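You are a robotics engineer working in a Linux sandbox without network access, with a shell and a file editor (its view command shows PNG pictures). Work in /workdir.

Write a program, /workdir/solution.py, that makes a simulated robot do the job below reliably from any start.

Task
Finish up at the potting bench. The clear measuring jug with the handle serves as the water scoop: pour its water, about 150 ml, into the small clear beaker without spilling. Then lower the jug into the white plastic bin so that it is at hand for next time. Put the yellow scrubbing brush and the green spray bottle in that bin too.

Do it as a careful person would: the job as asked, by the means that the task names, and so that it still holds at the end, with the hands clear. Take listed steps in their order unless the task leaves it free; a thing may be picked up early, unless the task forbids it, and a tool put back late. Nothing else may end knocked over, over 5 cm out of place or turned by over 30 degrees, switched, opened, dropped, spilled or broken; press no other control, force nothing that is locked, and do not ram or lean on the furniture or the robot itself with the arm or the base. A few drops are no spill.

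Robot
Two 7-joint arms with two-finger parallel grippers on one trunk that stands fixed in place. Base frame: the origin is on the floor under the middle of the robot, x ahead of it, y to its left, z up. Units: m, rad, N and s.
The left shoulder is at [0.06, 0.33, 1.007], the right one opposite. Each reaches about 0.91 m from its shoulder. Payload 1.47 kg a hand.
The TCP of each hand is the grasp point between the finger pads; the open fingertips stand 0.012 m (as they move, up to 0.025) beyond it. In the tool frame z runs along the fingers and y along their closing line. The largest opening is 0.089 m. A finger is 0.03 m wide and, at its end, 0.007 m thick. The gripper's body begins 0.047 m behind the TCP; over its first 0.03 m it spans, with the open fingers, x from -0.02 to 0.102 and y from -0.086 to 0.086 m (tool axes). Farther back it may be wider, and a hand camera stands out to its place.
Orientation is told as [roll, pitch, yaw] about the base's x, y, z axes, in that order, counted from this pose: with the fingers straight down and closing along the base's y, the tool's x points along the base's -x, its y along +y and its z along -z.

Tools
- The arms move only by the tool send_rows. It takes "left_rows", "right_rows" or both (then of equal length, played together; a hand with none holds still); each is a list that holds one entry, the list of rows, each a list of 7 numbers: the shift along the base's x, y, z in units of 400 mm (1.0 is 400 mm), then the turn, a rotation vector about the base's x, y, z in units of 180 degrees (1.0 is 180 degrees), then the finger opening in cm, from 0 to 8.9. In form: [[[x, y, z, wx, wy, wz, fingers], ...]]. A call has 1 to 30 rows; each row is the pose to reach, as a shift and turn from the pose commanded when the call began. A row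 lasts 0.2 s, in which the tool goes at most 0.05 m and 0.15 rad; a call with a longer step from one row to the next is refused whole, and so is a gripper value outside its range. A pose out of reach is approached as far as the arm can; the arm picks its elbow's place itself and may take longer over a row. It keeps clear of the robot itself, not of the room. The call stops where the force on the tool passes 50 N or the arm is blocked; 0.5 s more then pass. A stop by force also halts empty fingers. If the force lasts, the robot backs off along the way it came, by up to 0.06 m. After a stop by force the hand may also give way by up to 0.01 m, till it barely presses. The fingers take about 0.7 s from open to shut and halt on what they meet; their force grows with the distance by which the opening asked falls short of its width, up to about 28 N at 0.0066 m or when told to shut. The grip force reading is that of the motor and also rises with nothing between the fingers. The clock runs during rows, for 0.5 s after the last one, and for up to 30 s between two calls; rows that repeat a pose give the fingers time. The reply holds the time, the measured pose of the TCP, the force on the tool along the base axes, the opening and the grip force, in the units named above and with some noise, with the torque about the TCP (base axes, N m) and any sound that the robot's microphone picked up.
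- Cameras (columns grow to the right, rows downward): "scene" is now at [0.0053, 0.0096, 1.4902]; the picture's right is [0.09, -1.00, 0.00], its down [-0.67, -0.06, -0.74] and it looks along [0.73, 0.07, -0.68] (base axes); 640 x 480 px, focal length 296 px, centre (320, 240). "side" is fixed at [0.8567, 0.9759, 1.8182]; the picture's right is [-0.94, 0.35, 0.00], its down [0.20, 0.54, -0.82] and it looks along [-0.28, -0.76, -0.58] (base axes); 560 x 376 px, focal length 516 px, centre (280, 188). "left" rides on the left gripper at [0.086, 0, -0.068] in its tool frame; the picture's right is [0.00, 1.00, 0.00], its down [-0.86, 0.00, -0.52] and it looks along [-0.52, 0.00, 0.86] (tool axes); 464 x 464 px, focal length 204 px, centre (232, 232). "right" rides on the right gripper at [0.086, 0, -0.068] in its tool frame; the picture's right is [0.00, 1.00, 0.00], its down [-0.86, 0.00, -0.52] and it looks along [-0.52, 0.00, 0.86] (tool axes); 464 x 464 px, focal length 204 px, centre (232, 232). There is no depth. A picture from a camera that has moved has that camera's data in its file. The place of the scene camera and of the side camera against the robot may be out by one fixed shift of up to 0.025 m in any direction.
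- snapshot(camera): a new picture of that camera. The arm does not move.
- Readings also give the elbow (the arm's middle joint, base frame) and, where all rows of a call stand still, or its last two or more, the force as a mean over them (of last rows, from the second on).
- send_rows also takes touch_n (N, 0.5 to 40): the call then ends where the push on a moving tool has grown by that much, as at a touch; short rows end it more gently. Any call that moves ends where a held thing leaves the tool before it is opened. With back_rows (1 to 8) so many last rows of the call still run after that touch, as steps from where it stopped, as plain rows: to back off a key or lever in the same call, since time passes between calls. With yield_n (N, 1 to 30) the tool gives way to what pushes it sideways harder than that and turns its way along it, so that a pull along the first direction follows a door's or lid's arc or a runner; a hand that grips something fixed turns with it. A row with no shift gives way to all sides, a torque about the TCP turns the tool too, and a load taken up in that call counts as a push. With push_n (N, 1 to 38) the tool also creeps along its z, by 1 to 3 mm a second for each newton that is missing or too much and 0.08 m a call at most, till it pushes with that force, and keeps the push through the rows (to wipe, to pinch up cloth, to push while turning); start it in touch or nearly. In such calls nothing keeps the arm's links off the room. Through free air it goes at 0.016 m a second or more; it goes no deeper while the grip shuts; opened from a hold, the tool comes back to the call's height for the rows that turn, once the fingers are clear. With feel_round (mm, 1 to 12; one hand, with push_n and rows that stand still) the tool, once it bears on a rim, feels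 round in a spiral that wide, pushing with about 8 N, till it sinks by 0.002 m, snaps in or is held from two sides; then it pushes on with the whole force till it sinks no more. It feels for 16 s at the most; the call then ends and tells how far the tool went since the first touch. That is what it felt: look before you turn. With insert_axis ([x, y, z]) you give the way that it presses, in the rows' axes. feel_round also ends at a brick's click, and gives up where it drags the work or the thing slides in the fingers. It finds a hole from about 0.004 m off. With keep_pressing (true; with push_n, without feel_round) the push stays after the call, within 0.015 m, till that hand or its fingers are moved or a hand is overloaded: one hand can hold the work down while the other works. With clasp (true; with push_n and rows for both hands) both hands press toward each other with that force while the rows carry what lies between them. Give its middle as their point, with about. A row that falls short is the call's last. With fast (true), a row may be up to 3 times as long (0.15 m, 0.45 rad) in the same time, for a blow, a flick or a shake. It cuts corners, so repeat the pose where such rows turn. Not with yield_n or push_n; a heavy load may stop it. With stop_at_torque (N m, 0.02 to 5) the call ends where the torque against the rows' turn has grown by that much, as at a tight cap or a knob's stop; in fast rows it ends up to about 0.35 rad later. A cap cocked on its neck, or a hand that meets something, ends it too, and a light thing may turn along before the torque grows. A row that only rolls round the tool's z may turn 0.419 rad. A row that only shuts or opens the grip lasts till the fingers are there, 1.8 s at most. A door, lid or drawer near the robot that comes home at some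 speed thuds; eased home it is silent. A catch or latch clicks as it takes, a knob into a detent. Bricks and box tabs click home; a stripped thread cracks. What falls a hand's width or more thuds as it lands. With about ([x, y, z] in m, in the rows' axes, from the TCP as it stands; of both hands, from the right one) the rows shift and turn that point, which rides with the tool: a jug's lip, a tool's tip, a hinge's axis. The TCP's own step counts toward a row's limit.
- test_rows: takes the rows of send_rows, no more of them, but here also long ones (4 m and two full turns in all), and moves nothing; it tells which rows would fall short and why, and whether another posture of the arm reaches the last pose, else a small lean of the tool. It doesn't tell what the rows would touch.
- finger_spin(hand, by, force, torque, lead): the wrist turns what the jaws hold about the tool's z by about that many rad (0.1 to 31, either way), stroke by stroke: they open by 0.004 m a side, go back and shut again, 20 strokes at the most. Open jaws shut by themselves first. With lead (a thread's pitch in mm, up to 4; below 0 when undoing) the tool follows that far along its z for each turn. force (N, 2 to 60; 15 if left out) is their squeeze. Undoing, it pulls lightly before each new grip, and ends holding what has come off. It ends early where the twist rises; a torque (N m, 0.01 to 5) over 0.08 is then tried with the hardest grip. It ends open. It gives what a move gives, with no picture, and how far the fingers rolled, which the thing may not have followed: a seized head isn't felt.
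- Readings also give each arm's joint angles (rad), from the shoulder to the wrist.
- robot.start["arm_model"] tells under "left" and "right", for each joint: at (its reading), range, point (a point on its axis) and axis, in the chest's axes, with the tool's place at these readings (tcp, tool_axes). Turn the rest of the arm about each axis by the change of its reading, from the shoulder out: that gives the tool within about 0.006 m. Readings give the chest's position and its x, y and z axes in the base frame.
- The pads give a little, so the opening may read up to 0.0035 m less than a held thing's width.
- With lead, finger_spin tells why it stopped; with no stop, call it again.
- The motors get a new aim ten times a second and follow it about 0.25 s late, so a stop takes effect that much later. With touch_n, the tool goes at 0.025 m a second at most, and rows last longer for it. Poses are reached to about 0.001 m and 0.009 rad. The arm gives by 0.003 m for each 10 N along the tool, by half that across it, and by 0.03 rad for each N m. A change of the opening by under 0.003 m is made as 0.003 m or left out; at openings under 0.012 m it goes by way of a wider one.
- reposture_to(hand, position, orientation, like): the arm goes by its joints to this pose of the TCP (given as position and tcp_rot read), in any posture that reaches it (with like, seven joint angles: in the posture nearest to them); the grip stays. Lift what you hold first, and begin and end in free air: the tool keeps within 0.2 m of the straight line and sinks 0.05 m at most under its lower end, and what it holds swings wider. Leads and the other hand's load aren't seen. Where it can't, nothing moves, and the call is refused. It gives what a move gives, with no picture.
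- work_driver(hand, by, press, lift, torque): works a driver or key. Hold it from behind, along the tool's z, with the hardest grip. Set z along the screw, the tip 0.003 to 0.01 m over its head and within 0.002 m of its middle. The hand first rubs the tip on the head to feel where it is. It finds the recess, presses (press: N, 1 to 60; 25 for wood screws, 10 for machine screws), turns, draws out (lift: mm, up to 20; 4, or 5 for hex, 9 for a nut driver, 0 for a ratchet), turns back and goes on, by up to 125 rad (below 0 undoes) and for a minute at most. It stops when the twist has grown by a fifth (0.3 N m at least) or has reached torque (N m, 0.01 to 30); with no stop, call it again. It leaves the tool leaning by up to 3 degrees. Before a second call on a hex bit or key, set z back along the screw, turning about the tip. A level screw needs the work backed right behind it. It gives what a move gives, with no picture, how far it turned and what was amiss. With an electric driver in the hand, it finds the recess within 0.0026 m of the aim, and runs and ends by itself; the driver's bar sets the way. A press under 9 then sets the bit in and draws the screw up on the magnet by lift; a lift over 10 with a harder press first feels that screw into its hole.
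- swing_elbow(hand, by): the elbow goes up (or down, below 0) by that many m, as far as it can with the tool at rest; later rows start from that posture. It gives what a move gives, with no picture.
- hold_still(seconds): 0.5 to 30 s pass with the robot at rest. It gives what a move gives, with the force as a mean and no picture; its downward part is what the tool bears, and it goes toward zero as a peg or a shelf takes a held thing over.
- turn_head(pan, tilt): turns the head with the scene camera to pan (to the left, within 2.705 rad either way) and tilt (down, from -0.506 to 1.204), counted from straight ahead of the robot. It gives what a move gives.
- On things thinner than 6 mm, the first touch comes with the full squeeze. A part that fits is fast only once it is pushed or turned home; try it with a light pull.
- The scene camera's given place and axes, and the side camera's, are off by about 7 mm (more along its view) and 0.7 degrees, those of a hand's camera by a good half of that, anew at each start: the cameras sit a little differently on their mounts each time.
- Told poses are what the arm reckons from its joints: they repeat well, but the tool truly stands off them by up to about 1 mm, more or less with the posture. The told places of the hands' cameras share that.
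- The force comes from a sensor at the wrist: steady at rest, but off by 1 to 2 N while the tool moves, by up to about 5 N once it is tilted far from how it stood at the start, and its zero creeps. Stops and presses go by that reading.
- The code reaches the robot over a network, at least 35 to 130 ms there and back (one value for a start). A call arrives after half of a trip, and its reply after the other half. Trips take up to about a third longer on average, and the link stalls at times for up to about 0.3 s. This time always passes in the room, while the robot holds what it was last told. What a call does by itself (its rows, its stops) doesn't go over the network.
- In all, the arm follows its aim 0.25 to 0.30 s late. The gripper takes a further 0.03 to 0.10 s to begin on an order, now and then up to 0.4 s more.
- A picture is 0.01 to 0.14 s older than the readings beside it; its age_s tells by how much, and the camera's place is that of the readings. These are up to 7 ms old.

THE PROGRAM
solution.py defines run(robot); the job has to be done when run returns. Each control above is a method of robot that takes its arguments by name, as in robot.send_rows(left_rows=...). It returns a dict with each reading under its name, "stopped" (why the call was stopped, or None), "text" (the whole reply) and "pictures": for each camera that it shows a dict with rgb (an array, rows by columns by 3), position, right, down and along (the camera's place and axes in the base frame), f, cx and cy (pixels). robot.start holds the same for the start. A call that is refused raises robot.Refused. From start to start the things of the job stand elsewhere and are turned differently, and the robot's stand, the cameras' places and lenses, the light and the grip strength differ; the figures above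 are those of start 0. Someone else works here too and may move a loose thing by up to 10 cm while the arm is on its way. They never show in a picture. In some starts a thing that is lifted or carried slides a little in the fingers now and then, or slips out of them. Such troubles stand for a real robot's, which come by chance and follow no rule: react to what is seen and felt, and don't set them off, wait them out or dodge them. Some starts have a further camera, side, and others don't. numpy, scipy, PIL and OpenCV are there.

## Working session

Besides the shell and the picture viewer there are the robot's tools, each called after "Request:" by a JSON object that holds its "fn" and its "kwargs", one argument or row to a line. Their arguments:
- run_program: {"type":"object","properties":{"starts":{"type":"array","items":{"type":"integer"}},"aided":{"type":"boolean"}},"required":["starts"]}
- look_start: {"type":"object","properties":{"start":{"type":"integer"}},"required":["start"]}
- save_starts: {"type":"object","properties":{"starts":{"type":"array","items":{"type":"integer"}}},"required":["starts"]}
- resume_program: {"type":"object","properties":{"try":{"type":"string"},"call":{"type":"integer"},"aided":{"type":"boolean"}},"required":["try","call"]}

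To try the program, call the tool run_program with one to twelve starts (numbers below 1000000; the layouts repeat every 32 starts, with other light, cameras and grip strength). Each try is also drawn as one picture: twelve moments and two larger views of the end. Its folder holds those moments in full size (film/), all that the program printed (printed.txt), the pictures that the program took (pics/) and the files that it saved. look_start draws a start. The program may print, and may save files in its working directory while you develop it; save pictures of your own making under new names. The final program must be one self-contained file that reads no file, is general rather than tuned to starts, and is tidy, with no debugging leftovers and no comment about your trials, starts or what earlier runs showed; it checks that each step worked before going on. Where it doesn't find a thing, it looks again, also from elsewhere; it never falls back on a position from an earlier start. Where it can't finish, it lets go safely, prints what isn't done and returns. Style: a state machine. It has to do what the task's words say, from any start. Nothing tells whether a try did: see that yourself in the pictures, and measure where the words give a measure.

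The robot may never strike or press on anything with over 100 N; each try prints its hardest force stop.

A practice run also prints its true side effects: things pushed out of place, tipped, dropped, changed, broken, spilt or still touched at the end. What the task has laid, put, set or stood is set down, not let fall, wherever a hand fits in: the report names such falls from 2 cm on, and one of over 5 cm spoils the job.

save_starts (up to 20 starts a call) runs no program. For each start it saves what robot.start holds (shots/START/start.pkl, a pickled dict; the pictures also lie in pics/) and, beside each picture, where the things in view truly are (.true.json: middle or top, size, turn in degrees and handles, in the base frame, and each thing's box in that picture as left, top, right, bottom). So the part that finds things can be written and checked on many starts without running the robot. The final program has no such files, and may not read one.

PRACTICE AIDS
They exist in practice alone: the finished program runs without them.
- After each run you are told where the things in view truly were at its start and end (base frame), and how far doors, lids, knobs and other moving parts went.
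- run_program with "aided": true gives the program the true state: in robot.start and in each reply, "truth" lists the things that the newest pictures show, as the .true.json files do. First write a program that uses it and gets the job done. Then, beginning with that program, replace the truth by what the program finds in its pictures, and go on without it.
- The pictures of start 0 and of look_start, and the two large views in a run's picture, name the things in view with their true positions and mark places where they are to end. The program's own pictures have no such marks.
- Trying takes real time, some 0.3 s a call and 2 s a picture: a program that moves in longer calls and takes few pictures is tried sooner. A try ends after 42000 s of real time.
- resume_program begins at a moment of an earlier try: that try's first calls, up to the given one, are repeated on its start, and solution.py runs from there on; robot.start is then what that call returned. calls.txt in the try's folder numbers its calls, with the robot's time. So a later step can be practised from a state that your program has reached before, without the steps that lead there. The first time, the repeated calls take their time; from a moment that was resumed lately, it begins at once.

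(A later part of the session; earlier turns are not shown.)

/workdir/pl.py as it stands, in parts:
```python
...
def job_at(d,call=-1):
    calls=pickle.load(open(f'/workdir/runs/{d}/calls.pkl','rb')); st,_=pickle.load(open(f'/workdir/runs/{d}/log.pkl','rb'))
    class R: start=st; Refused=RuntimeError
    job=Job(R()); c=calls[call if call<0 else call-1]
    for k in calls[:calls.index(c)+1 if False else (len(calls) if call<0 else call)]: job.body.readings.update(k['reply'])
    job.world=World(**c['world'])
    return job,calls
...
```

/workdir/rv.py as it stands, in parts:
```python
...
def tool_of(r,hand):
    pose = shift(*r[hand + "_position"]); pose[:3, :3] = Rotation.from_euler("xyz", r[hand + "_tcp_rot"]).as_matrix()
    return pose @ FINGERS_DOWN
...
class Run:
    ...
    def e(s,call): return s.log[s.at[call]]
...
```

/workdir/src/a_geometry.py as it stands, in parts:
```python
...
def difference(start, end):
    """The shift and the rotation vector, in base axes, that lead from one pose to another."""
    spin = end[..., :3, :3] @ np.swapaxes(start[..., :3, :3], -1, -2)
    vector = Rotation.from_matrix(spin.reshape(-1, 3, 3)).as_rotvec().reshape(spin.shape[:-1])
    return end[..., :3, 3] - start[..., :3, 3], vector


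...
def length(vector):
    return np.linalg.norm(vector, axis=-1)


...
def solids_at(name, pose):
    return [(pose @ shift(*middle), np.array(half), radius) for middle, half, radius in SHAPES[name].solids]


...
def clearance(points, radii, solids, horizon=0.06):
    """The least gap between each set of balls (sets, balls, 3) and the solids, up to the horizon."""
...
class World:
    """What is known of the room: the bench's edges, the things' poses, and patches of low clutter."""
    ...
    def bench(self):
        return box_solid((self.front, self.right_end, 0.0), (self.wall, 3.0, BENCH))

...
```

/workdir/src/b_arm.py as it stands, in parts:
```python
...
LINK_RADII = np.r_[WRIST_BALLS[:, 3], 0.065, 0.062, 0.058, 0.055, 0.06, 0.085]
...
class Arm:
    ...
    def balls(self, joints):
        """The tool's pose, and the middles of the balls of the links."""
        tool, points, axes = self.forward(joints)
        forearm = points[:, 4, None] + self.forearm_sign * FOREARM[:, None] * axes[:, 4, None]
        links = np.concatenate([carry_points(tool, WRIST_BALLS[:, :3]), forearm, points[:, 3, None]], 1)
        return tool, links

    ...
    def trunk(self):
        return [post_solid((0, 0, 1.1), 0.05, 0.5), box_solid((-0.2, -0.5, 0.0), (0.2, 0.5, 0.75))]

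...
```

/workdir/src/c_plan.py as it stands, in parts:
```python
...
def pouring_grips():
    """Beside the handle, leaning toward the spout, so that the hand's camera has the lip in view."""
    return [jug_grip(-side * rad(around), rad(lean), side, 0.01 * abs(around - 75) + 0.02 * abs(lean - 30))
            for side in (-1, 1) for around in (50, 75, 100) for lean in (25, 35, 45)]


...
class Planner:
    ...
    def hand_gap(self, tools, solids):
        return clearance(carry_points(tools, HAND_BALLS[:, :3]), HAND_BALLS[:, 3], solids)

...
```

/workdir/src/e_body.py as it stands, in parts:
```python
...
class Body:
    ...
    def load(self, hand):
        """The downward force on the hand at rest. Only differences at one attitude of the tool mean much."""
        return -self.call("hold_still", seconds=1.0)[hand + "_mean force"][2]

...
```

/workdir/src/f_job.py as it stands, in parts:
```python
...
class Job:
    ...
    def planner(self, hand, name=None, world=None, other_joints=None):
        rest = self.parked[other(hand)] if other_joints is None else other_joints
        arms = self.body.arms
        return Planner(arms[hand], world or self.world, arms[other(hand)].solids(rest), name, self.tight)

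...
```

```bash
cd /workdir && export OMP_NUM_THREADS=1; python3 - <<'E'
from pl import *
for d in ('030_start3213','030_start3220','031_start3232','031_start3231','031_start3230'):
    job,cs=job_at(d)
    ic=[i for i,c in enumerate(cs) if c['name']=='hold_still' and c['tags'][1]=='pour'][0]; h=cs[ic]['errand']['hand']; print(d,h)
    w=World(**cs[ic]['world']); job.world=w; p=job.planner(h,'jug')
    for i in range(ic-12,ic+3):
        r=cs[i]['reply']
        if h+'_contact_force' not in r: continue
        T=tool_of(r,h); q=np.array(r[h+'_joint angles'])[None]; tool,links=p.arm.balls(q)
        gaps={n:min(p.hand_gap(tool,s)[0],clearance(links,LINK_RADII,s)[0]) for n,s in {'bench':[w.bench()],'trunk':p.arm.trunk(),**{n:solids_at(n,P) for n,P in w.things.items() if n!='jug'}}.items()}
        print('  ',i+1,'z',T[:3,2].round(2),'F',r[h+'_contact_force'],'M',r[h+'_moment'],'q',q[0].round(1),{n:int(1000*g) for n,g in gaps.items() if g<0.05})
E
```

```text
030_start3213 left
   22 z [ 0.43  0.03 -0.9 ] F [0.1, -0.4, -2.9] M [-0.13, 0.06, 0.02] q [ 0.7 -0.5 -0.   2.4 -0.4  0.9  0.7] {'beaker': 33}
   23 z [ 0.43  0.04 -0.9 ] F [0.0, -0.2, -2.5] M [-0.17, 0.07, 0.02] q [ 0.7 -0.5 -0.   2.4 -0.4  0.9  0.7] {'beaker': 33}
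   25 z [ 0.19 -0.38 -0.9 ] F [0.3, 0.2, -3.4] M [-0.09, 0.22, -0.02] q [ 1.1 -0.8 -0.6  2.4 -0.2  1.  -0.7] {}
   26 z [-0.06 -0.08 -0.99] F [0.1, 0.5, -3.0] M [-0.05, 0.19, 0.02] q [ 1.4 -0.7 -0.7  2.1 -0.4  1.6 -1.3] {}
   27 z [-0.06 -0.09 -0.99] F [0.1, 0.5, -3.2] M [-0.05, 0.19, 0.01] q [ 1.4 -0.7 -0.7  2.1 -0.4  1.6 -1.3] {}
   29 z [ 0.06  0.33 -0.94] F [-0.7, -0.4, -2.6] M [-0.02, 0.09, -0.03] q [ 1.4 -0.4 -0.6  2.  -0.5  1.7 -1.2] {}
   31 z [ 0.09  0.53 -0.84] F [-0.7, -0.2, -2.5] M [-0.13, 0.12, -0.05] q [ 1.5 -0.2 -0.5  2.  -0.5  1.8 -1.1] {}
   33 z [ 0.19  0.94 -0.28] F [-2.8, 0.0, -1.1] M [-0.15, 0.02, -0.4] q [ 1.6  0.3 -0.5  1.6 -0.7  2.2 -1.1] {'trunk': 47}
   34 z [ 0.19  0.94 -0.28] F [-3.0, 0.0, -1.0] M [-0.16, 0.02, -0.42] q [ 1.6  0.3 -0.5  1.6 -0.7  2.2 -1.1] {'trunk': 47}
   35 z [-0.08 -0.08 -0.99] F [0.2, 0.1, -1.9] M [-0.01, 0.13, 0.01] q [ 1.4 -0.7 -0.7  2.1 -0.3  1.6 -1.3] {}
   36 z [-0.08 -0.08 -0.99] F [0.2, 0.0, -1.6] M [0.01, 0.12, 0.0] q [ 1.4 -0.7 -0.7  2.1 -0.3  1.6 -1.3] {}
030_start3220 left
   21 z [ 0.29 -0.5  -0.82] F [0.5, -0.6, -4.4] M [0.08, -0.12, 0.01] q [ 0.  -0.1 -0.2  2.   0.7  1.1 -1.4] {}
   22 z [ 0.29 -0.5  -0.82] F [0.4, -0.6, -4.6] M [0.07, -0.14, 0.01] q [ 0.  -0.1 -0.2  2.   0.7  1.1 -1.4] {}
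   24 z [ 0.01 -0.27 -0.96] F [0.1, 0.2, -3.8] M [-0.13, -0.11, -0.02] q [ 0.2 -0.3  0.1  2.   0.3  1.3 -1.3] {}
   25 z [ 0.01 -0.27 -0.96] F [0.4, 0.2, -4.0] M [-0.13, -0.08, -0.03] q [ 0.2 -0.3  0.1  2.   0.3  1.3 -1.3] {}
   27 z [ 0.13  0.14 -0.98] F [0.5, 0.7, -2.1] M [-0.27, -0.04, 0.0] q [ 0.2 -0.2  0.4  1.9 -0.1  1.4 -0.9] {}
   29 z [ 0.17  0.36 -0.92] F [-0.1, 1.7, -1.5] M [-0.52, -0.09, -0.06] q [ 0.3 -0.1  0.5  1.8 -0.4  1.6 -0.7] {}
   31 z [ 0.31  0.85 -0.42] F [1.0, 1.3, 1.5] M [-0.59, 0.16, 0.05] q [ 0.8  0.5  0.6  1.3 -1.   2.3 -0.5] {}
   32 z [ 0.31  0.85 -0.42] F [1.1, 1.3, 1.8] M [-0.62, 0.18, 0.05] q [ 0.8  0.5  0.6  1.3 -1.   2.3 -0.5] {}
   33 z [ 0.01 -0.27 -0.96] F [0.4, 0.0, -2.3] M [-0.06, -0.02, -0.03] q [ 0.2 -0.3  0.1  2.   0.3  1.3 -1.3] {}
   34 z [ 0.01 -0.27 -0.96] F [0.3, 0.1, -2.7] M [-0.09, -0.03, -0.02] q [ 0.2 -0.3  0.1  2.   0.3  1.3 -1.3] {}
031_start3232 right
   21 z [ 0.17  0.55 -0.82] F [1.6, -0.3, -1.4] M [-0.17, 0.06, 0.14] q [ 0.8  0.5  0.1  1.4  0.3  0.7 -0.4] {}
   22 z [ 0.17  0.55 -0.82] F [1.4, -0.3, -1.3] M [-0.18, 0.06, 0.12] q [ 0.8  0.5  0.1  1.4  0.3  0.7 -0.4] {}
   24 z [ 0.57 -0.05 -0.82] F [0.9, -1.8, -3.3] M [0.06, 0.09, 0.14] q [ 1.3  0.1 -0.2  1.8 -0.6  1.1  1.6] {}
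   25 z [ 0.23 -0.19 -0.95] F [0.2, -0.2, -4.1] M [-0.13, 0.13, 0.0] q [ 1.2 -0.1 -0.3  1.8 -0.3  1.4  2.2] {}
   26 z [ 0.23 -0.19 -0.95] F [-0.1, -0.5, -4.2] M [-0.1, 0.09, 0.02] q [ 1.2 -0.1 -0.3  1.8 -0.3  1.4  2.2] {}
   28 z [ 0.11  0.22 -0.97] F [0.7, 0.0, -2.4] M [-0.23, 0.24, 0.04] q [ 1.3 -0.3 -0.5  2.1 -0.1  1.1  2.1] {}
   30 z [ 0.06  0.43 -0.9 ] F [1.0, 0.2, -1.6] M [-0.33, 0.25, 0.08] q [ 1.3 -0.5 -0.6  2.3  0.   0.9  2. ] {}
   32 z [-0.07  0.91 -0.4 ] F [2.8, -0.2, 1.8] M [-0.54, 0.18, 0.39] q [ 1.5 -0.9 -1.1  2.5  0.4  0.7  1.5] {'beaker': 45}
   33 z [-0.07  0.91 -0.4 ] F [2.8, -0.1, 1.7] M [-0.53, 0.19, 0.39] q [ 1.5 -0.9 -1.1  2.5  0.4  0.7  1.5] {'beaker': 45}
   34 z [ 0.23 -0.18 -0.96] F [-0.2, -0.8, -2.6] M [0.02, 0.0, 0.04] q [ 1.3 -0.1 -0.3  1.8 -0.3  1.4  2.2] {}
   35 z [ 0.23 -0.18 -0.96] F [-0.3, -0.8, -2.5] M [0.02, -0.02, 0.03] q [ 1.3 -0.1 -0.3  1.8 -0.3  1.4  2.2] {}
031_start3231 left
   21 z [-0.43  0.03 -0.9 ] F [-0.3, 1.4, -2.5] M [-0.02, -0.09, 0.08] q [-0.9  1.   1.9  1.7 -0.6  2.1 -2.4] {}
   22 z [-0.43  0.03 -0.9 ] F [-0.3, 1.1, -2.7] M [0.01, -0.09, 0.07] q [-0.9  1.   1.9  1.7 -0.6  2.1 -2.4] {}
   24 z [-0.24 -0.36 -0.9 ] F [-1.1, 0.8, -2.6] M [0.06, -0.02, 0.09] q [-1.3  0.8  2.1  1.8 -0.2  1.7 -1.5] {}
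   25 z [ 0.15 -0.07 -0.99] F [-0.2, 0.1, -3.4] M [-0.05, 0.14, 0.03] q [-1.7  0.4  2.5  2.1 -0.3  1.3 -0.5] {}
   26 z [ 0.15 -0.06 -0.99] F [-0.2, -0.3, -3.2] M [-0.03, 0.15, 0.02] q [-1.7  0.4  2.5  2.1 -0.3  1.3 -0.5] {}
   28 z [ 0.12  0.5  -0.86] F [0.7, 0.9, -3.7] M [-0.27, 0.26, 0.04] q [-1.6 -0.2  2.5  1.6 -0.3  1.7 -0.6] {}
   30 z [ 0.13  0.68 -0.72] F [0.8, 1.3, -3.3] M [-0.34, 0.26, 0.06] q [-1.6 -0.4  2.5  1.4 -0.4  1.9 -0.6] {'beaker': 46}
   32 z [ 0.13  0.99 -0.08] F [1.0, 3.5, -1.7] M [-0.12, 0.1, 0.08] q [-1.7 -1.1  2.5  0.7 -0.7  2.4 -1.1] {'trunk': 14, 'beaker': 19}
   33 z [ 0.13  0.99 -0.08] F [0.9, 3.9, -1.7] M [-0.14, 0.1, 0.06] q [-1.7 -1.1  2.5  0.7 -0.7  2.4 -1.1] {'trunk': 14, 'beaker': 19}
   34 z [ 0.12  0.09 -0.99] F [0.2, -0.1, -1.2] M [-0.03, 0.13, 0.01] q [-1.7  0.3  2.5  1.9 -0.3  1.4 -0.5] {}
   35 z [ 0.12  0.09 -0.99] F [0.0, -0.2, -1.5] M [0.0, 0.09, 0.01] q [-1.7  0.3  2.5  1.9 -0.3  1.4 -0.5] {}
031_start3230 left
   21 z [-0.31 -0.48 -0.82] F [-0.5, -0.2, -2.4] M [0.18, 0.05, 0.03] q [ 0.   0.2 -0.1  1.6  0.5  1.7 -2.4] {}
   22 z [-0.31 -0.48 -0.82] F [-0.6, -0.2, -2.5] M [0.17, 0.04, 0.03] q [ 0.   0.2 -0.1  1.6  0.5  1.7 -2.4] {}
   24 z [-0.12 -0.27 -0.96] F [-0.4, 0.0, -2.9] M [0.11, 0.12, 0.02] q [ 0.2 -0.1  0.1  1.8  0.3  1.5 -2.2] {}
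   25 z [-0.12 -0.27 -0.96] F [-0.4, -0.2, -2.9] M [0.13, 0.12, 0.01] q [ 0.2 -0.1  0.1  1.8  0.3  1.5 -2.2] {}
   27 z [ 0.25 -0.05 -0.97] F [0.0, -1.0, -3.6] M [0.2, 0.22, 0.03] q [ 0.3 -0.4  0.3  2.2  0.   1.1 -2. ] {}
   29 z [ 0.43  0.05 -0.9 ] F [0.1, -0.9, -4.1] M [0.21, 0.19, 0.07] q [ 0.3 -0.5  0.3  2.3 -0.2  1.  -1.9] {}
   31 z [ 0.87  0.3  -0.4 ] F [0.2, -1.3, -3.9] M [0.23, -0.18, 0.18] q [ 0.1 -0.8  0.9  2.6 -0.7  0.8 -1.3] {'trunk': 29, 'beaker': 44}
   32 z [ 0.86  0.3  -0.4 ] F [0.0, -1.5, -3.8] M [0.25, -0.2, 0.18] q [ 0.1 -0.8  0.9  2.6 -0.7  0.8 -1.3] {'trunk': 29, 'beaker': 44}
   33 z [-0.12 -0.26 -0.96] F [-0.4, -0.3, -0.9] M [0.12, 0.01, 0.01] q [ 0.3 -0.1  0.   1.8  0.3  1.5 -2.2] {}
   34 z [-0.12 -0.26 -0.96] F [-0.4, -0.3, -1.0] M [0.11, 0.02, 0.02] q [ 0.3 -0.1  0.   1.8  0.3  1.5 -2.2] {}
```

```bash
cd /workdir && export OMP_NUM_THREADS=1; python3 - <<'E'
from pl import *
G=pouring_grips(); key=[(a,l) for s in (-1,1) for a in (50,75,100) for l in (25,35,45)]
S={}
for dd in sorted(glob.glob('runs/01[4-7]_*')+glob.glob('runs/02[2-5]_*')+glob.glob('runs/03[01]_*')):
    try: cs=pickle.load(open(dd+'/calls.pkl','rb'))
    except Exception: continue
    ic=[i for i,c in enumerate(cs) if c['name']=='hold_still' and c['tags'][1]=='pour']
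    if not ic: continue
    ic=ic[0]; e=cs[ic]['errand']; h=e['hand']
    gi=[i for i,x in enumerate(G) if np.allclose(x.tool,e['grip'],atol=1e-3)]
    if not gi: continue
    a=ic
    while cs[a-1]['errand'] and cs[a-1]['errand']['hold'] is not None: a-=1
    b=ic
    while cs[b+1]['errand'] and cs[b+1]['errand']['hold'] is not None and 'set_down' not in cs[b+1]['tags'] and 'let_go' not in cs[b]['tags']: b+=1
    ws=[c['reply'][h+'_width'] for c in cs[a:b] if h+'_width' in c['reply']]
    rot=lambda k: np.degrees(length(difference(cs[k]['errand']['hold'],e['grip'])[1]))
    S.setdefault(key[gi[0]],[]).append((round(rot(ic)),round(rot(b)),round(1e4*(ws[0]-ws[-1])),round(cs[ic]['reply'][h+'_grasp_force'])))
for k in sorted(S): print(k,len(S[k]),'mean rot at pour/after',np.mean(S[k],0)[:3].round(1),sorted(S[k],key=lambda x:-x[1])[:9])
E
```

```text
Traceback (most recent call last):
  File "<stdin>", line 9, in <module>
KeyError: 'errand'
```

```bash
cd /workdir && ls && wc -l src/*.py && cat build.sh && cat src/f_job.py
```

```text
__pycache__
a1.py
a2.py
after.py
an.py
an1.py
an2.py
base.py
bs.py
bs1.py
build.sh
c1.py
c2.py
c3.py
c4.py
c5.py
cl.py
col.py
contact.py
dv.py
e1.py
e2.py
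e3.py
e4.py
e5.py
e6.py
ed1.py
ed2.py
ed3.py
endw.py
ev_hold.py
ev_search.py
exp.json
fake.py
g1.py
g2.py
gc.py
h1.py
h2.py
h3.py
hold_cases.pkl
hv.py
k1.py
k2.py
k3.py
k4.py
k5.py
ld.py
mk_bottle.py
mk_hold.py
mont.py
offline.py
old
op1.py
op2.py
op3.py
op4.py
p74.py
p74b.py
p74c.py
p74d.py
p_pour.py
patch1.py
pics
pl.py
probe2.py
probe_head.py
q1.py
q2.py
q3.py
q4.py
q5.py
qj.py
rect.py
resume.txt
runs
rv.py
seq.py
shots
solution.py
src
start0
story.py
story2.py
su1.py
su2.py
sub.py
summ.py
t1.py
t2.py
t3.py
tj.py
trace.py
v
v3.py
watch.py
wet.py
wt.py
wt2.py
wt3.py
   316 src/a_geometry.py
   119 src/b_arm.py
   410 src/c_plan.py
   521 src/d_eyes.py
    36 src/d_eyes_aided.py
   104 src/e_body.py
   567 src/f_job.py
    18 src/z_drop.py
    29 src/z_pour.py
    37 src/z_record.py
    26 src/z_resume.py
  2183 total
#!/bin/bash
cd /workdir/src
case $1 in
 aided) cat a_geometry.py b_arm.py c_plan.py d_eyes_aided.py e_body.py f_job.py z_record.py > ../solution.py;;
 record) cat a_geometry.py b_arm.py c_plan.py e_body.py d_eyes.py f_job.py z_record.py > ../solution.py;;
 resume) cat a_geometry.py b_arm.py c_plan.py e_body.py d_eyes.py f_job.py z_record.py z_resume.py > ../solution.py;;
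 pour) cat a_geometry.py b_arm.py c_plan.py e_body.py d_eyes.py f_job.py z_pour.py > ../solution.py;;
 drop) cat a_geometry.py b_arm.py c_plan.py e_body.py d_eyes.py f_job.py z_record.py z_drop.py > ../solution.py;;
 *) cat a_geometry.py b_arm.py c_plan.py e_body.py d_eyes.py f_job.py > ../solution.py;;
esac
python3 -m py_compile ../solution.py && wc -l ../solution.py
# ---------------------------------------------------------------- the job

STOW_ORDER = ("jug", "brush", "bottle")
MOST_STEPS, MOST_ERRANDS, MOST_SETBACKS = 240, 10, 3      # in all, for one thing, and in one errand
PARKED = (0.30, 0.58, 1.28, -0.55, 0.9)
LOOKOUTS = [(0.33, 0.30, 1.29, -0.25, 0.85), (0.50, 0.22, 1.27, -0.2, 0.8), (0.45, 0.48, 1.26, -0.7, 0.85),
            (0.35, 0.48, 1.29, 0.2, 0.6)]
HANDY = {"jug": (0.48, 0.13), "brush": (0.48, 0.13), "bottle": (0.62, 0.2)}      # where to set down for a new grip
# The pour: the tilts to pass in degrees, and the turn of one row in rad. The water runs in the last step only.
POUR_STEPS = [((30, 45), 0.05), ((52, 58), 0.025), ((62, 78, 88, 100), 0.03)]
LEAST_WATER, LEAST_WEIGHT = 0.6, 0.5      # N
LONGEST_SLIDE = 0.011                     # in the fingers; after more, the grip is no longer trusted
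UP = np.array([0.0, 0.0, 1.0])


def other(hand):
    return HANDS[hand == "left"]


def must_stand_up(name, world):
    """The bottle is too heavy to be carried level by its collar, and too wide to be held by its body."""
    return name == "bottle" and has_fallen(world.things[name])


@dataclass
class Pour:
    beaker: np.ndarray     # the pose that the lip is aimed at
    heading: float
    extra: float
    load: float            # on the hand, before the jug is tipped


@dataclass
class Errand:
    """What one hand is doing with one thing."""
    name: str
    hand: str
    grip: Grip
    hover: np.ndarray             # the posture from which it comes
    spot: np.ndarray = None       # where on the bench to set it down, if it is only taken for a better grip
    hold: np.ndarray = None       # the tool's pose in the thing's frame, while it is held
    seen: np.ndarray = None       # the same, as the hand's camera sees it
    pour: Pour = None             # while it is over the beaker
    goal: np.ndarray = None       # the thing's pose where it is being set down
    over: np.ndarray = None       # the tool's pose high over that, once it has started down
    setbacks: int = 0             # troubles since it was gripped; after a few, it is set down for a new grip

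    @property
    def label(self):
        return SHAPES[self.name].label

    @property
    def has_slid(self):
        return length((self.hold - self.grip.tool)[:3, 3]) > LONGEST_SLIDE


class Job:
    """The state machine. Each state is a method that does one step, checks it, and returns the next state.

    begin > survey > choose > approach > take > (bring_to_beaker > pour > tip_back >)
        draw_in > bring > set_down > check_place > survey ...
    What has slid in the fingers goes by put_back to set_down, and a fallen bottle by stand_up.
    A state that raises Trouble is followed by recover.
    """

    def __init__(self, robot):
        self.body = Body(robot)
        self.eyes = Eyes(self.body)
        self.parked = {hand: arm.posture_at(*PARKED) for hand, arm in self.body.arms.items()}
        self.lookout = {hand: arm.posture_at(*LOOKOUTS[0]) for hand, arm in self.body.arms.items()}
        self.grips = {"pour": pouring_grips(), "jug": jug_grips(), "brush": brush_grips(), "bottle": bottle_grips(),
                      "raise": raising_grips()}
        self.errands_begun = dict.fromkeys(STOW_ORDER, 0)
        self.world = None
        self.errand = None
        self.tight = False        # whether the errand makes do with narrow gaps
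        self.blocked_spots = []
        self.times_emptied, self.water_out = 0, 0.0
        self.stowed = set()
        self.given_up = {}        # the reason for each thing, or for "water"

    def run(self):
        state = self.begin
        for _ in range(MOST_STEPS):
            try:
                state = state()
            except Trouble as trouble:
                print(f"Trouble in {state.__name__}: {trouble}.")
                state = self.recover
            if state is None:
                break
        self.let_go()
        self.report()

    # ---- what is left to do

    @property
    def poured(self):
        return self.times_emptied > 0 and self.water_out > LEAST_WATER

    def must_pour(self, name):
        return name == "jug" and not self.poured and "water" not in self.given_up

    def left_to_stow(self):
        return [name for name in STOW_ORDER if name not in self.stowed and name not in self.given_up]

    def report(self):
        undone = [] if self.poured else [("water", "the water is not poured into the beaker")]
        undone += [(name, f"the {SHAPES[name].label} is not in the bin") for name in STOW_ORDER
                   if name not in self.stowed]
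        for key, text in undone:
            print(f"Not done: {text} ({self.given_up.get(key, 'the job was broken off')}).")
        if not undone:
            print("Done: the water is in the beaker; the jug, the brush and the spray bottle are in the bin.")

    # ---- seeing

    def note(self, name, pose):
        """Enters a thing's pose in the map. What is in the bin goes along when the bin is moved."""
        if name == "bin" and name in self.world.things:
            before = self.world.things[name]
            pose = pose @ turn_z(np.pi * (np.cos(yaw_of(pose) - yaw_of(before)) < 0))
            if has_moved(before, pose, 0.012, rad(4)):
                for inside in self.stowed:
                    self.world = self.world.moved(inside, pose @ invert(before) @ self.world.things[inside])
        self.world = self.world.moved(name, pose)

    def find(self, name, views):
        """Finds a thing: near its last place, or else anywhere. Returns whether it shows."""
        finder, handled = Finder(name, views, self.world), self.errands_begun.get(name, 0) > 0
        pose = finder.around(self.world.things[name]) if name in self.world.things else None
        if pose is None or handled:
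            pose = finder.anywhere(may_lie=handled, unless=pose)
        if pose is not None:
            self.note(name, pose)
        return pose is not None

    def look_for(self, names):
        """Looks from one lookout after the other until these things have shown. Returns those that have not."""
        for lookout in LOOKOUTS:
            self.go_to_lookout(lookout)
            views = self.eyes.look()
            self.world = self.world or self.eyes.get_bearings(views)
            names = [name for name in names if not self.find(name, views)]
            if not names:
                break
        if self.poured:
            self.follow_up("beaker", views)
        return names

    def follow_up(self, name, views):
        """Measures a thing near its last place. Returns whether it shows there."""
        pose = Finder(name, views, self.world).around(self.world.things[name])
        if pose is not None:
            self.note(name, pose)
        return pose is not None

    def confirm(self, name, views, planned, distance, angle):
        """Measures a thing anew, and checks that the plan made for it still holds."""
        if not self.follow_up(name, views):
            raise Trouble(f"the {SHAPES[name].label} does not show where it was")
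        if has_moved(planned, self.world.things[name], distance, angle):
            raise Trouble(f"the {SHAPES[name].label} has been moved")

    def holds_something(self):
        return self.errand is not None and self.errand.hold is not None and self.body.width(self.errand.hand) > 0.002

    def check_hold(self):
        """Checks that the thing is still in the fingers, and measures how it sits there. Returns the hand's view."""
        errand, tool = self.errand, self.body.tool(self.errand.hand)
        if not self.holds_something():
            raise Trouble(f"the {errand.label} is no longer in the fingers")
        views = self.eyes.look(errand.hand)
        finder = Finder(errand.name, views, self.world)
        if errand.seen is None:
            errand.seen = finder.as_seen(tool, errand.hold)
        else:
            back = invert(finder.slide(tool, errand.seen, errand.grip.catches))
            errand.hold, errand.seen = errand.hold @ back, errand.seen @ back
        self.note(errand.name, tool @ invert(errand.hold))
        return views

    def look_all_round(self):
        """Checks the hold, and returns the views of all cameras."""
        return self.check_hold() + self.eyes.look(other(self.errand.hand), "scene")

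    # ---- planning

    def planner(self, hand, name=None, world=None, other_joints=None):
        rest = self.parked[other(hand)] if other_joints is None else other_joints
        arms = self.body.arms
        return Planner(arms[hand], world or self.world, arms[other(hand)].solids(rest), name, self.tight)

    def held_plans(self):
        errand = self.errand
        return Plans(cost=np.zeros(1), choice=np.zeros(1, int), joints=self.body.joints(errand.hand)[None],
                     grip=errand.hold[None], leaving=errand.grip.leaving(errand.hold)[None])

    def ways_on(self, name, hand, world):
        """The grips, and the ways in which this hand can do all that is next for the thing."""
        planner = self.planner(hand, name, world)
        if self.must_pour(name):
            return self.grips["pour"], planner.pours(planner.takes(self.grips["pour"], self.lookout[hand]))
        if must_stand_up(name, world):
            return self.grips["raise"], planner.stands_up(planner.takes(self.grips["raise"], self.lookout[hand], 8))
        grips = self.grips[name]
        takes = planner.takes(grips, self.lookout[hand], 8)
        takes.cost = takes.cost + np.array([grip.high_cost for grip in grips])[takes.choice]
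        return grips, planner.stows(takes)

    def sparing(self, name, ways, world, count=12):
        """The cost and the way to stow a thing that is the cheapest together with stowing the later ones."""
        later = self.left_to_stow()[self.left_to_stow().index(name) + 1:]
        for spot in self.blocked_spots:
            ways.cost = ways.cost + 15 * (length((ways.goal - spot)[:, :2, 3]) < 0.03)
        ways, best = ways.best(count, cell_of(ways.goal, 0.04)), (np.inf, None)
        for k, cost in enumerate(ways.cost):
            if cost + USUAL_COST * len(later) < best[0]:
                cost += self.cost_to_stow(later[0], world.moved(name, ways.goal[k])) if later else 0
                best = min(best, (cost, ways[k:k + 1]), key=lambda option: option[0])
        return best

    def cost_to_stow(self, name, world):
        """Of this thing, with the hand on its side, and of those after it."""
        hand = HANDS[int(world.things[name][1, 3] < 0)]
        planner = self.planner(hand, name, world)
        takes = planner.takes(self.grips[name], self.lookout[hand], 8)
        ways = planner.stows(takes)
        if len(ways):
            return self.sparing(name, ways, world, 3)[0]
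        return 30.0 if len(takes) else 60.0

    def way_to_regrip(self, name, plans_of):
        """The cost, the hand and the way to set the thing down on the bench so that a hand can go on with it."""
        options = []
        for hand, taker in itertools.product(plans_of, HANDS):
            handy = np.multiply(HANDY[name], (1, self.body.arms[taker].outward))
            ways = self.planner(hand, name).shifts(plans_of[hand], handy)
            if len(ways):
                ways = ways.best(8, np.round(yaw_of(ways.goal) / rad(60)))
                options += [(ways.cost[k] + 0.5 * k, hand, taker, ways[k:k + 1]) for k in range(len(ways))]
        best = (np.inf, None, None)
        for cost, hand, taker, way in sorted(options, key=lambda option: option[0]):
            if cost + 4 > best[0]:
                break
            onward = self.ways_on(name, taker, self.world.moved(name, way.goal[0]))[1]
            if len(onward) and cost + onward.cost.min() < best[0]:
                best = (cost + onward.cost.min(), hand, way)
        return best

    def errands_for(self, name):
        """The (cost, errand) of each hand that can deal with the thing, and of a detour if those are poor."""
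        options = []
        for hand in HANDS:
            grips, ways = self.ways_on(name, hand, self.world)
            if len(ways):
                cost = ways.cost.min()
                way = (ways if self.must_pour(name) else self.sparing(name, ways, self.world)[1])[0]
                options.append((cost, Errand(name, hand, grips[way.choice], way.hover)))
        if all(cost > REGRIP_COST + 6 for cost, _ in options):
            grips = self.grips[name]
            takes = {hand: self.planner(hand, name).takes(grips, self.lookout[hand], 10) for hand in HANDS}
            cost, hand, way = self.way_to_regrip(name, takes)
            if way is not None:
                way = way[0]
                options.append((cost + 4, Errand(name, hand, grips[way.choice], way.hover, way.goal)))
        return options

    # ---- moving

    def draw_back(self, hand, direction):
        """Takes an empty hand away: in this direction, or else straight up or back, as far as there is room."""
        tool = self.body.tool(hand)
        steps = [far * way for far in (HOVER, CLOSE_BY) for way in (direction, UP, -tool[:3, 2])]
        targets = shift(*np.transpose(steps)) @ tool
        plans = Plans(cost=np.zeros(1), joints=self.body.joints(hand)[None]).branch(target=targets)
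        plans = self.planner(hand, self.errand and self.errand.name).play(plans, targets[:, None])
        self.body.follow(hand, [plans.target[0] if len(plans) else shift(*0.04 * direction) @ tool], pace=0.015)

    def open_and_leave(self, by_way_of=None):
        errand, body = self.errand, self.body
        if body.set_fingers(errand.hand, errand.grip.opening) > errand.grip.opening + 0.004:
            body.set_fingers(errand.hand, WIDE_OPEN)
        errand.hold = None
        if by_way_of is not None and has_moved(body.tool(errand.hand), by_way_of, 0.004, rad(4)):
            body.follow(errand.hand, [by_way_of], pace=0.003, twist=0.03, touch_n=9)
        thing = body.tool(errand.hand) @ invert(errand.grip.tool)
        self.draw_back(errand.hand, thing[:3, :3] @ errand.grip.way_out)

    def swing_to(self, hand, joints):
        """Takes an empty hand to a posture, by a clear way."""
        for _ in range(3):
            now = self.body.joints(hand)
            if np.abs(now - joints).max() < 0.15:
                return
            if self.world is None:
                way = [joints]
            else:
                way = self.planner(hand, other_joints=self.body.joints(other(hand))).swings(now, joints[None])[0]
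            if way is not None:
                for posture in way:
                    self.body.swing(hand, posture)
                return
            self.draw_back(hand, UP)
        raise Trouble(f"the {hand} arm has no clear way")

    def go_to_lookout(self, lookout):
        """Raises both hands high over the bench, where their cameras see all of it."""
        for hand in sorted(HANDS, key=lambda hand: -self.body.tool(hand)[0, 3]):
            if np.abs(self.body.joints(hand) - self.lookout[hand]).max() > 0.8:
                self.swing_to(hand, self.parked[hand])
        for hand, arm in self.body.arms.items():
            self.body.follow(hand, [arm.pose_at(*lookout)], pace=0.045)

    def tip(self, degrees, twist):
        errand, pour = self.errand, self.errand.pour
        route = pouring_pose(pour.beaker, pour.heading, pour.extra, rad(degrees)) @ errand.hold
        self.body.follow(errand.hand, route, pace=0.012, twist=twist)

    def carry_on(self):
        """The state that goes on with what is held. Water is only poured from a sound grip."""
        errand = self.errand
        if must_stand_up(errand.name, self.world):
            return self.stand_up
        if errand.spot is not None:
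            return self.bring
        if self.must_pour(errand.name):
            return self.bring if errand.has_slid or errand.setbacks >= MOST_SETBACKS else self.bring_to_beaker
        return self.draw_in

    def let_go(self):
        """Leaves nothing in the hands, and the hands clear."""
        with suppress(Trouble):
            if self.holds_something():
                self.body.lower_until_borne(self.errand.hand, 0.3)
            if self.errand:
                self.open_and_leave()

    # ---- states

    def begin(self):
        self.body.call("turn_head", pan=0.0, tilt=0.72)
        return self.survey

    def survey(self):
        """Finds all that is still needed."""
        self.errand = None
        for name in self.look_for(["bin", *self.left_to_stow()] + ["beaker"] * self.must_pour("jug")):
            affected = {"bin": ("water", *STOW_ORDER), "beaker": ("water", "jug"), "jug": ("water", "jug")}
            for key in affected.get(name, (name,)):
                self.given_up[key] = f"the {SHAPES[name].label} was not found"
        if not any(self.errands_begun.values()):
            self.world = self.eyes.with_clutter(self.world)
        return self.choose

    def choose(self):
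        """Picks the next thing, the hand and the grip."""
        if not self.left_to_stow():
            return None
        name = self.left_to_stow()[0]
        if self.must_pour(name) and has_fallen(self.world.things[name]):
            self.given_up["water"] = "the jug fell over"
        for tight in (False, True):
            self.tight = tight
            options = self.errands_for(name) if self.errands_begun[name] < MOST_ERRANDS else []
            if options:
                self.errand = min(options, key=lambda option: option[0])[1]
                self.errands_begun[name] += 1
                self.errand.grip.cost += FAILED_COST      # taken back if the grip works
                return self.approach
        if self.must_pour(name):
            self.given_up["water"] = self.given_up[name] = "no hand could pour from the jug"
        elif self.world.in_bin(name):
            self.stowed.add(name)
        else:
            self.given_up[name] = "no hand could take it there"
        return self.choose

    def approach(self):
        """Brings the open hand close, and measures the thing at each stop until two looks agree."""
        errand, body = self.errand, self.body
        planned = self.world.things[errand.name]
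        self.swing_to(other(errand.hand), self.parked[other(errand.hand)])
        body.set_fingers(errand.hand, errand.grip.opening)
        self.swing_to(errand.hand, errand.hover)
        distance = HOVER
        for _ in range(6):
            before = self.world.things[errand.name]
            self.confirm(errand.name, self.eyes.look(errand.hand), planned, 0.025, rad(15))
            now = self.world.things[errand.name]
            if distance == CLOSE_BY and not has_moved(before, now, 0.006, rad(6)):
                return self.take
            distance = CLOSE_BY
            body.follow(errand.hand, [now @ errand.grip.backed_off(distance)], pace=0.02)
        raise Trouble(f"the {errand.label} does not show steadily")

    def take(self):
        """Grips and lifts the thing, and checks that it hangs as it should."""
        errand, body = self.errand, self.body
        pose = self.world.things[errand.name]
        body.follow(errand.hand, [pose @ errand.grip.backed_off(CLOSE_BY), pose @ errand.grip.tool], pace=0.005,
                    touch_n=4)
        empty = body.load(errand.hand)
        if abs(body.set_fingers(errand.hand, 0.0) - errand.grip.width) > 0.006:
            raise Trouble(f"the fingers did not close on the {errand.label} as they should")
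        errand.hold = errand.grip.tool
        errand.grip.cost -= FAILED_COST
        self.check_hold()
        if must_stand_up(errand.name, self.world):
            return self.stand_up
        body.follow(errand.hand, [shift(z=0.025) @ body.tool(errand.hand)], pace=0.008)
        weight = body.load(errand.hand) - empty
        self.check_hold()
        return self.put_back if weight < LEAST_WEIGHT or errand.has_slid else self.carry_on()

    def stand_up(self):
        """Raises the lying bottle onto its foot, for a new grip."""
        errand = self.errand
        ways = self.planner(errand.hand, errand.name).stands_up(self.held_plans())
        if not len(ways):
            self.let_go()
            return self.survey
        way = ways.best(1)[0]
        errand.goal = errand.spot = way.goal
        self.body.follow(errand.hand, way.route, pace=0.008, twist=0.05)
        return self.set_down

    def put_back(self):
        """Stands the thing on the bench right below the hand, for a new grip."""
        errand = self.errand
        pose = self.world.things[errand.name]
        if not has_fallen(pose):
            pose = place(*pose[:3, 3], yaw_of(pose))
        errand.goal = errand.spot = shift(z=BENCH - SHAPES[errand.name].lowest(pose)) @ pose
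        self.body.follow(errand.hand, [shift(z=0.015) @ errand.goal @ errand.hold], pace=0.004, twist=0.03)
        return self.set_down

    def bring_to_beaker(self):
        errand, body = self.errand, self.body
        pours = self.planner(errand.hand, "jug").pours(self.held_plans())
        if not len(pours):
            return self.bring
        body.follow(errand.hand, pours.route[0], pace=0.02, twist=0.08)
        errand.pour = Pour(self.world.things["beaker"], pours.heading[0], pours.extra[0], body.load(errand.hand))
        return self.pour

    def pour(self):
        """Tips the jug about its lip. Until the water runs, the grip and the beaker are measured anew.

        Then it is emptied in one even turn: a full stream holds together, whereas a trickle scatters drops.
        """
        errand = self.errand
        planned = errand.pour.beaker
        for degrees, twist in POUR_STEPS:
            self.confirm("beaker", self.check_hold(), planned, 0.02, np.inf)
            errand.pour.beaker = self.world.things["beaker"]
            if errand.has_slid:
                raise Trouble("the jug has slid in the fingers")
            self.tip(degrees, twist)
        self.body.call("hold_still", seconds=2.5)
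        self.times_emptied += 1
        return self.tip_back

    def tip_back(self):
        """Rights the jug, and weighs how much water has left it."""
        errand, body = self.errand, self.body
        tilt = np.degrees(tilt_of(body.tool(errand.hand) @ invert(errand.hold)))
        self.tip([degrees for degrees in (78, 62, 45) if degrees < tilt - 3] + [20], 0.08)
        self.water_out += errand.pour.load - body.load(errand.hand)
        errand.pour = None
        if self.times_emptied > 1 and not self.poured:
            self.given_up["water"] = "none came out of the jug"
        if self.must_pour("jug"):
            self.find("beaker", self.look_all_round())
        else:
            self.check_hold()
        return self.carry_on()

    def draw_in(self):
        """Before the thing is lifted over the bin's rim, it is carried low to a safe part of the bench."""
        errand = self.errand
        if SHAPES[errand.name].lowest(self.world.things[errand.name]) < BENCH + BIN_HEIGHT:
            planner = self.planner(errand.hand, errand.name)
            ways = planner.stows(planner.low_moves(self.held_plans()))
            if len(ways):
                self.body.follow(errand.hand, ways.via[:1], pace=0.02)
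                self.check_hold()
                if errand.has_slid:
                    return self.put_back
        return self.bring

    def bring(self):
        """Carries the thing to just over its spot: in the bin, or on the bench if it needs a new grip."""
        errand, body = self.errand, self.body
        planner, planned, ways = self.planner(errand.hand, errand.name), self.world.things["bin"], []
        if errand.spot is not None:
            ways = planner.sets_down(self.held_plans(), errand.spot[None], [0.0], OVER_BENCH, (0.0,))
        elif not self.must_pour(errand.name) and errand.setbacks < MOST_SETBACKS:
            ways = planner.stows(self.held_plans())
            ways = self.sparing(errand.name, ways, self.world)[1] if len(ways) else ways
        if not len(ways):
            ways = self.way_to_regrip(errand.name, {errand.hand: self.held_plans()})[2]
        if ways is None:
            ways = planner.shifts(self.held_plans(), body.tool(errand.hand)[:2, 3])
        if not len(ways):
            self.let_go()
            return self.survey
        errand.goal, hold = ways.goal[0], errand.hold
        body.follow(errand.hand, ways.route[0, :4], pace=0.025)
        self.confirm("bin", self.look_all_round(), planned, 0.012, rad(4))
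        if has_moved(hold, errand.hold, 0.004, rad(2)):
            return self.bring
        errand.over = body.tool(errand.hand)
        body.follow(errand.hand, [shift(z=LAST_DROP) @ errand.goal @ errand.hold], pace=0.005, touch_n=4)
        return self.set_down

    def set_down(self):
        """Lowers the thing until it stands, and lets go."""
        errand = self.errand
        self.body.lower_until_borne(errand.hand, LAST_DROP + 0.025)
        if not self.holds_something():
            raise Trouble(f"the {errand.label} is no longer in the fingers")
        self.note(errand.name, errand.goal)
        self.open_and_leave(errand.goal @ errand.grip.tool if errand.grip.catches else None)
        return self.check_place

    def check_place(self):
        """Looks where the thing has come to stand: from close by, or else from the lookouts."""
        errand = self.errand
        views = self.eyes.look(errand.hand)
        if errand.name == "jug" and self.world.in_bin("jug"):
            self.note("jug", Finder("jug", views, self.world, JUG_IN_BIN).near(errand.goal))
        elif not self.follow_up(errand.name, views) and self.look_for([errand.name]):
            return self.survey
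        if errand.spot is None and self.world.in_bin(errand.name):
            self.stowed.add(errand.name)
        return self.survey

    def recover(self):
        """Goes on with what is still held, after a new look. Else takes the hand away and starts afresh."""
        errand = self.errand
        self.body.call("hold_still", seconds=1.0)
        if self.holds_something():
            errand.setbacks += 1
            if errand.setbacks > 2 * MOST_SETBACKS:
                self.let_go()
                return self.survey
            if errand.pour:
                return self.tip_back
            if errand.over is not None:
                way_back, errand.over = errand.over, None
                self.blocked_spots.append(errand.goal)
                self.body.follow(errand.hand, [way_back], pace=0.01)
            views = self.look_all_round()
            for name in self.world.things.keys() - self.stowed - {errand.name}:
                self.follow_up(name, views)
            return self.carry_on()
        if errand:
            if errand.hold is not None:
                self.world = self.world.without(errand.name)
            with suppress(Trouble):
                self.open_and_leave()
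        return self.survey


def run(robot):
    Job(robot).run()
```

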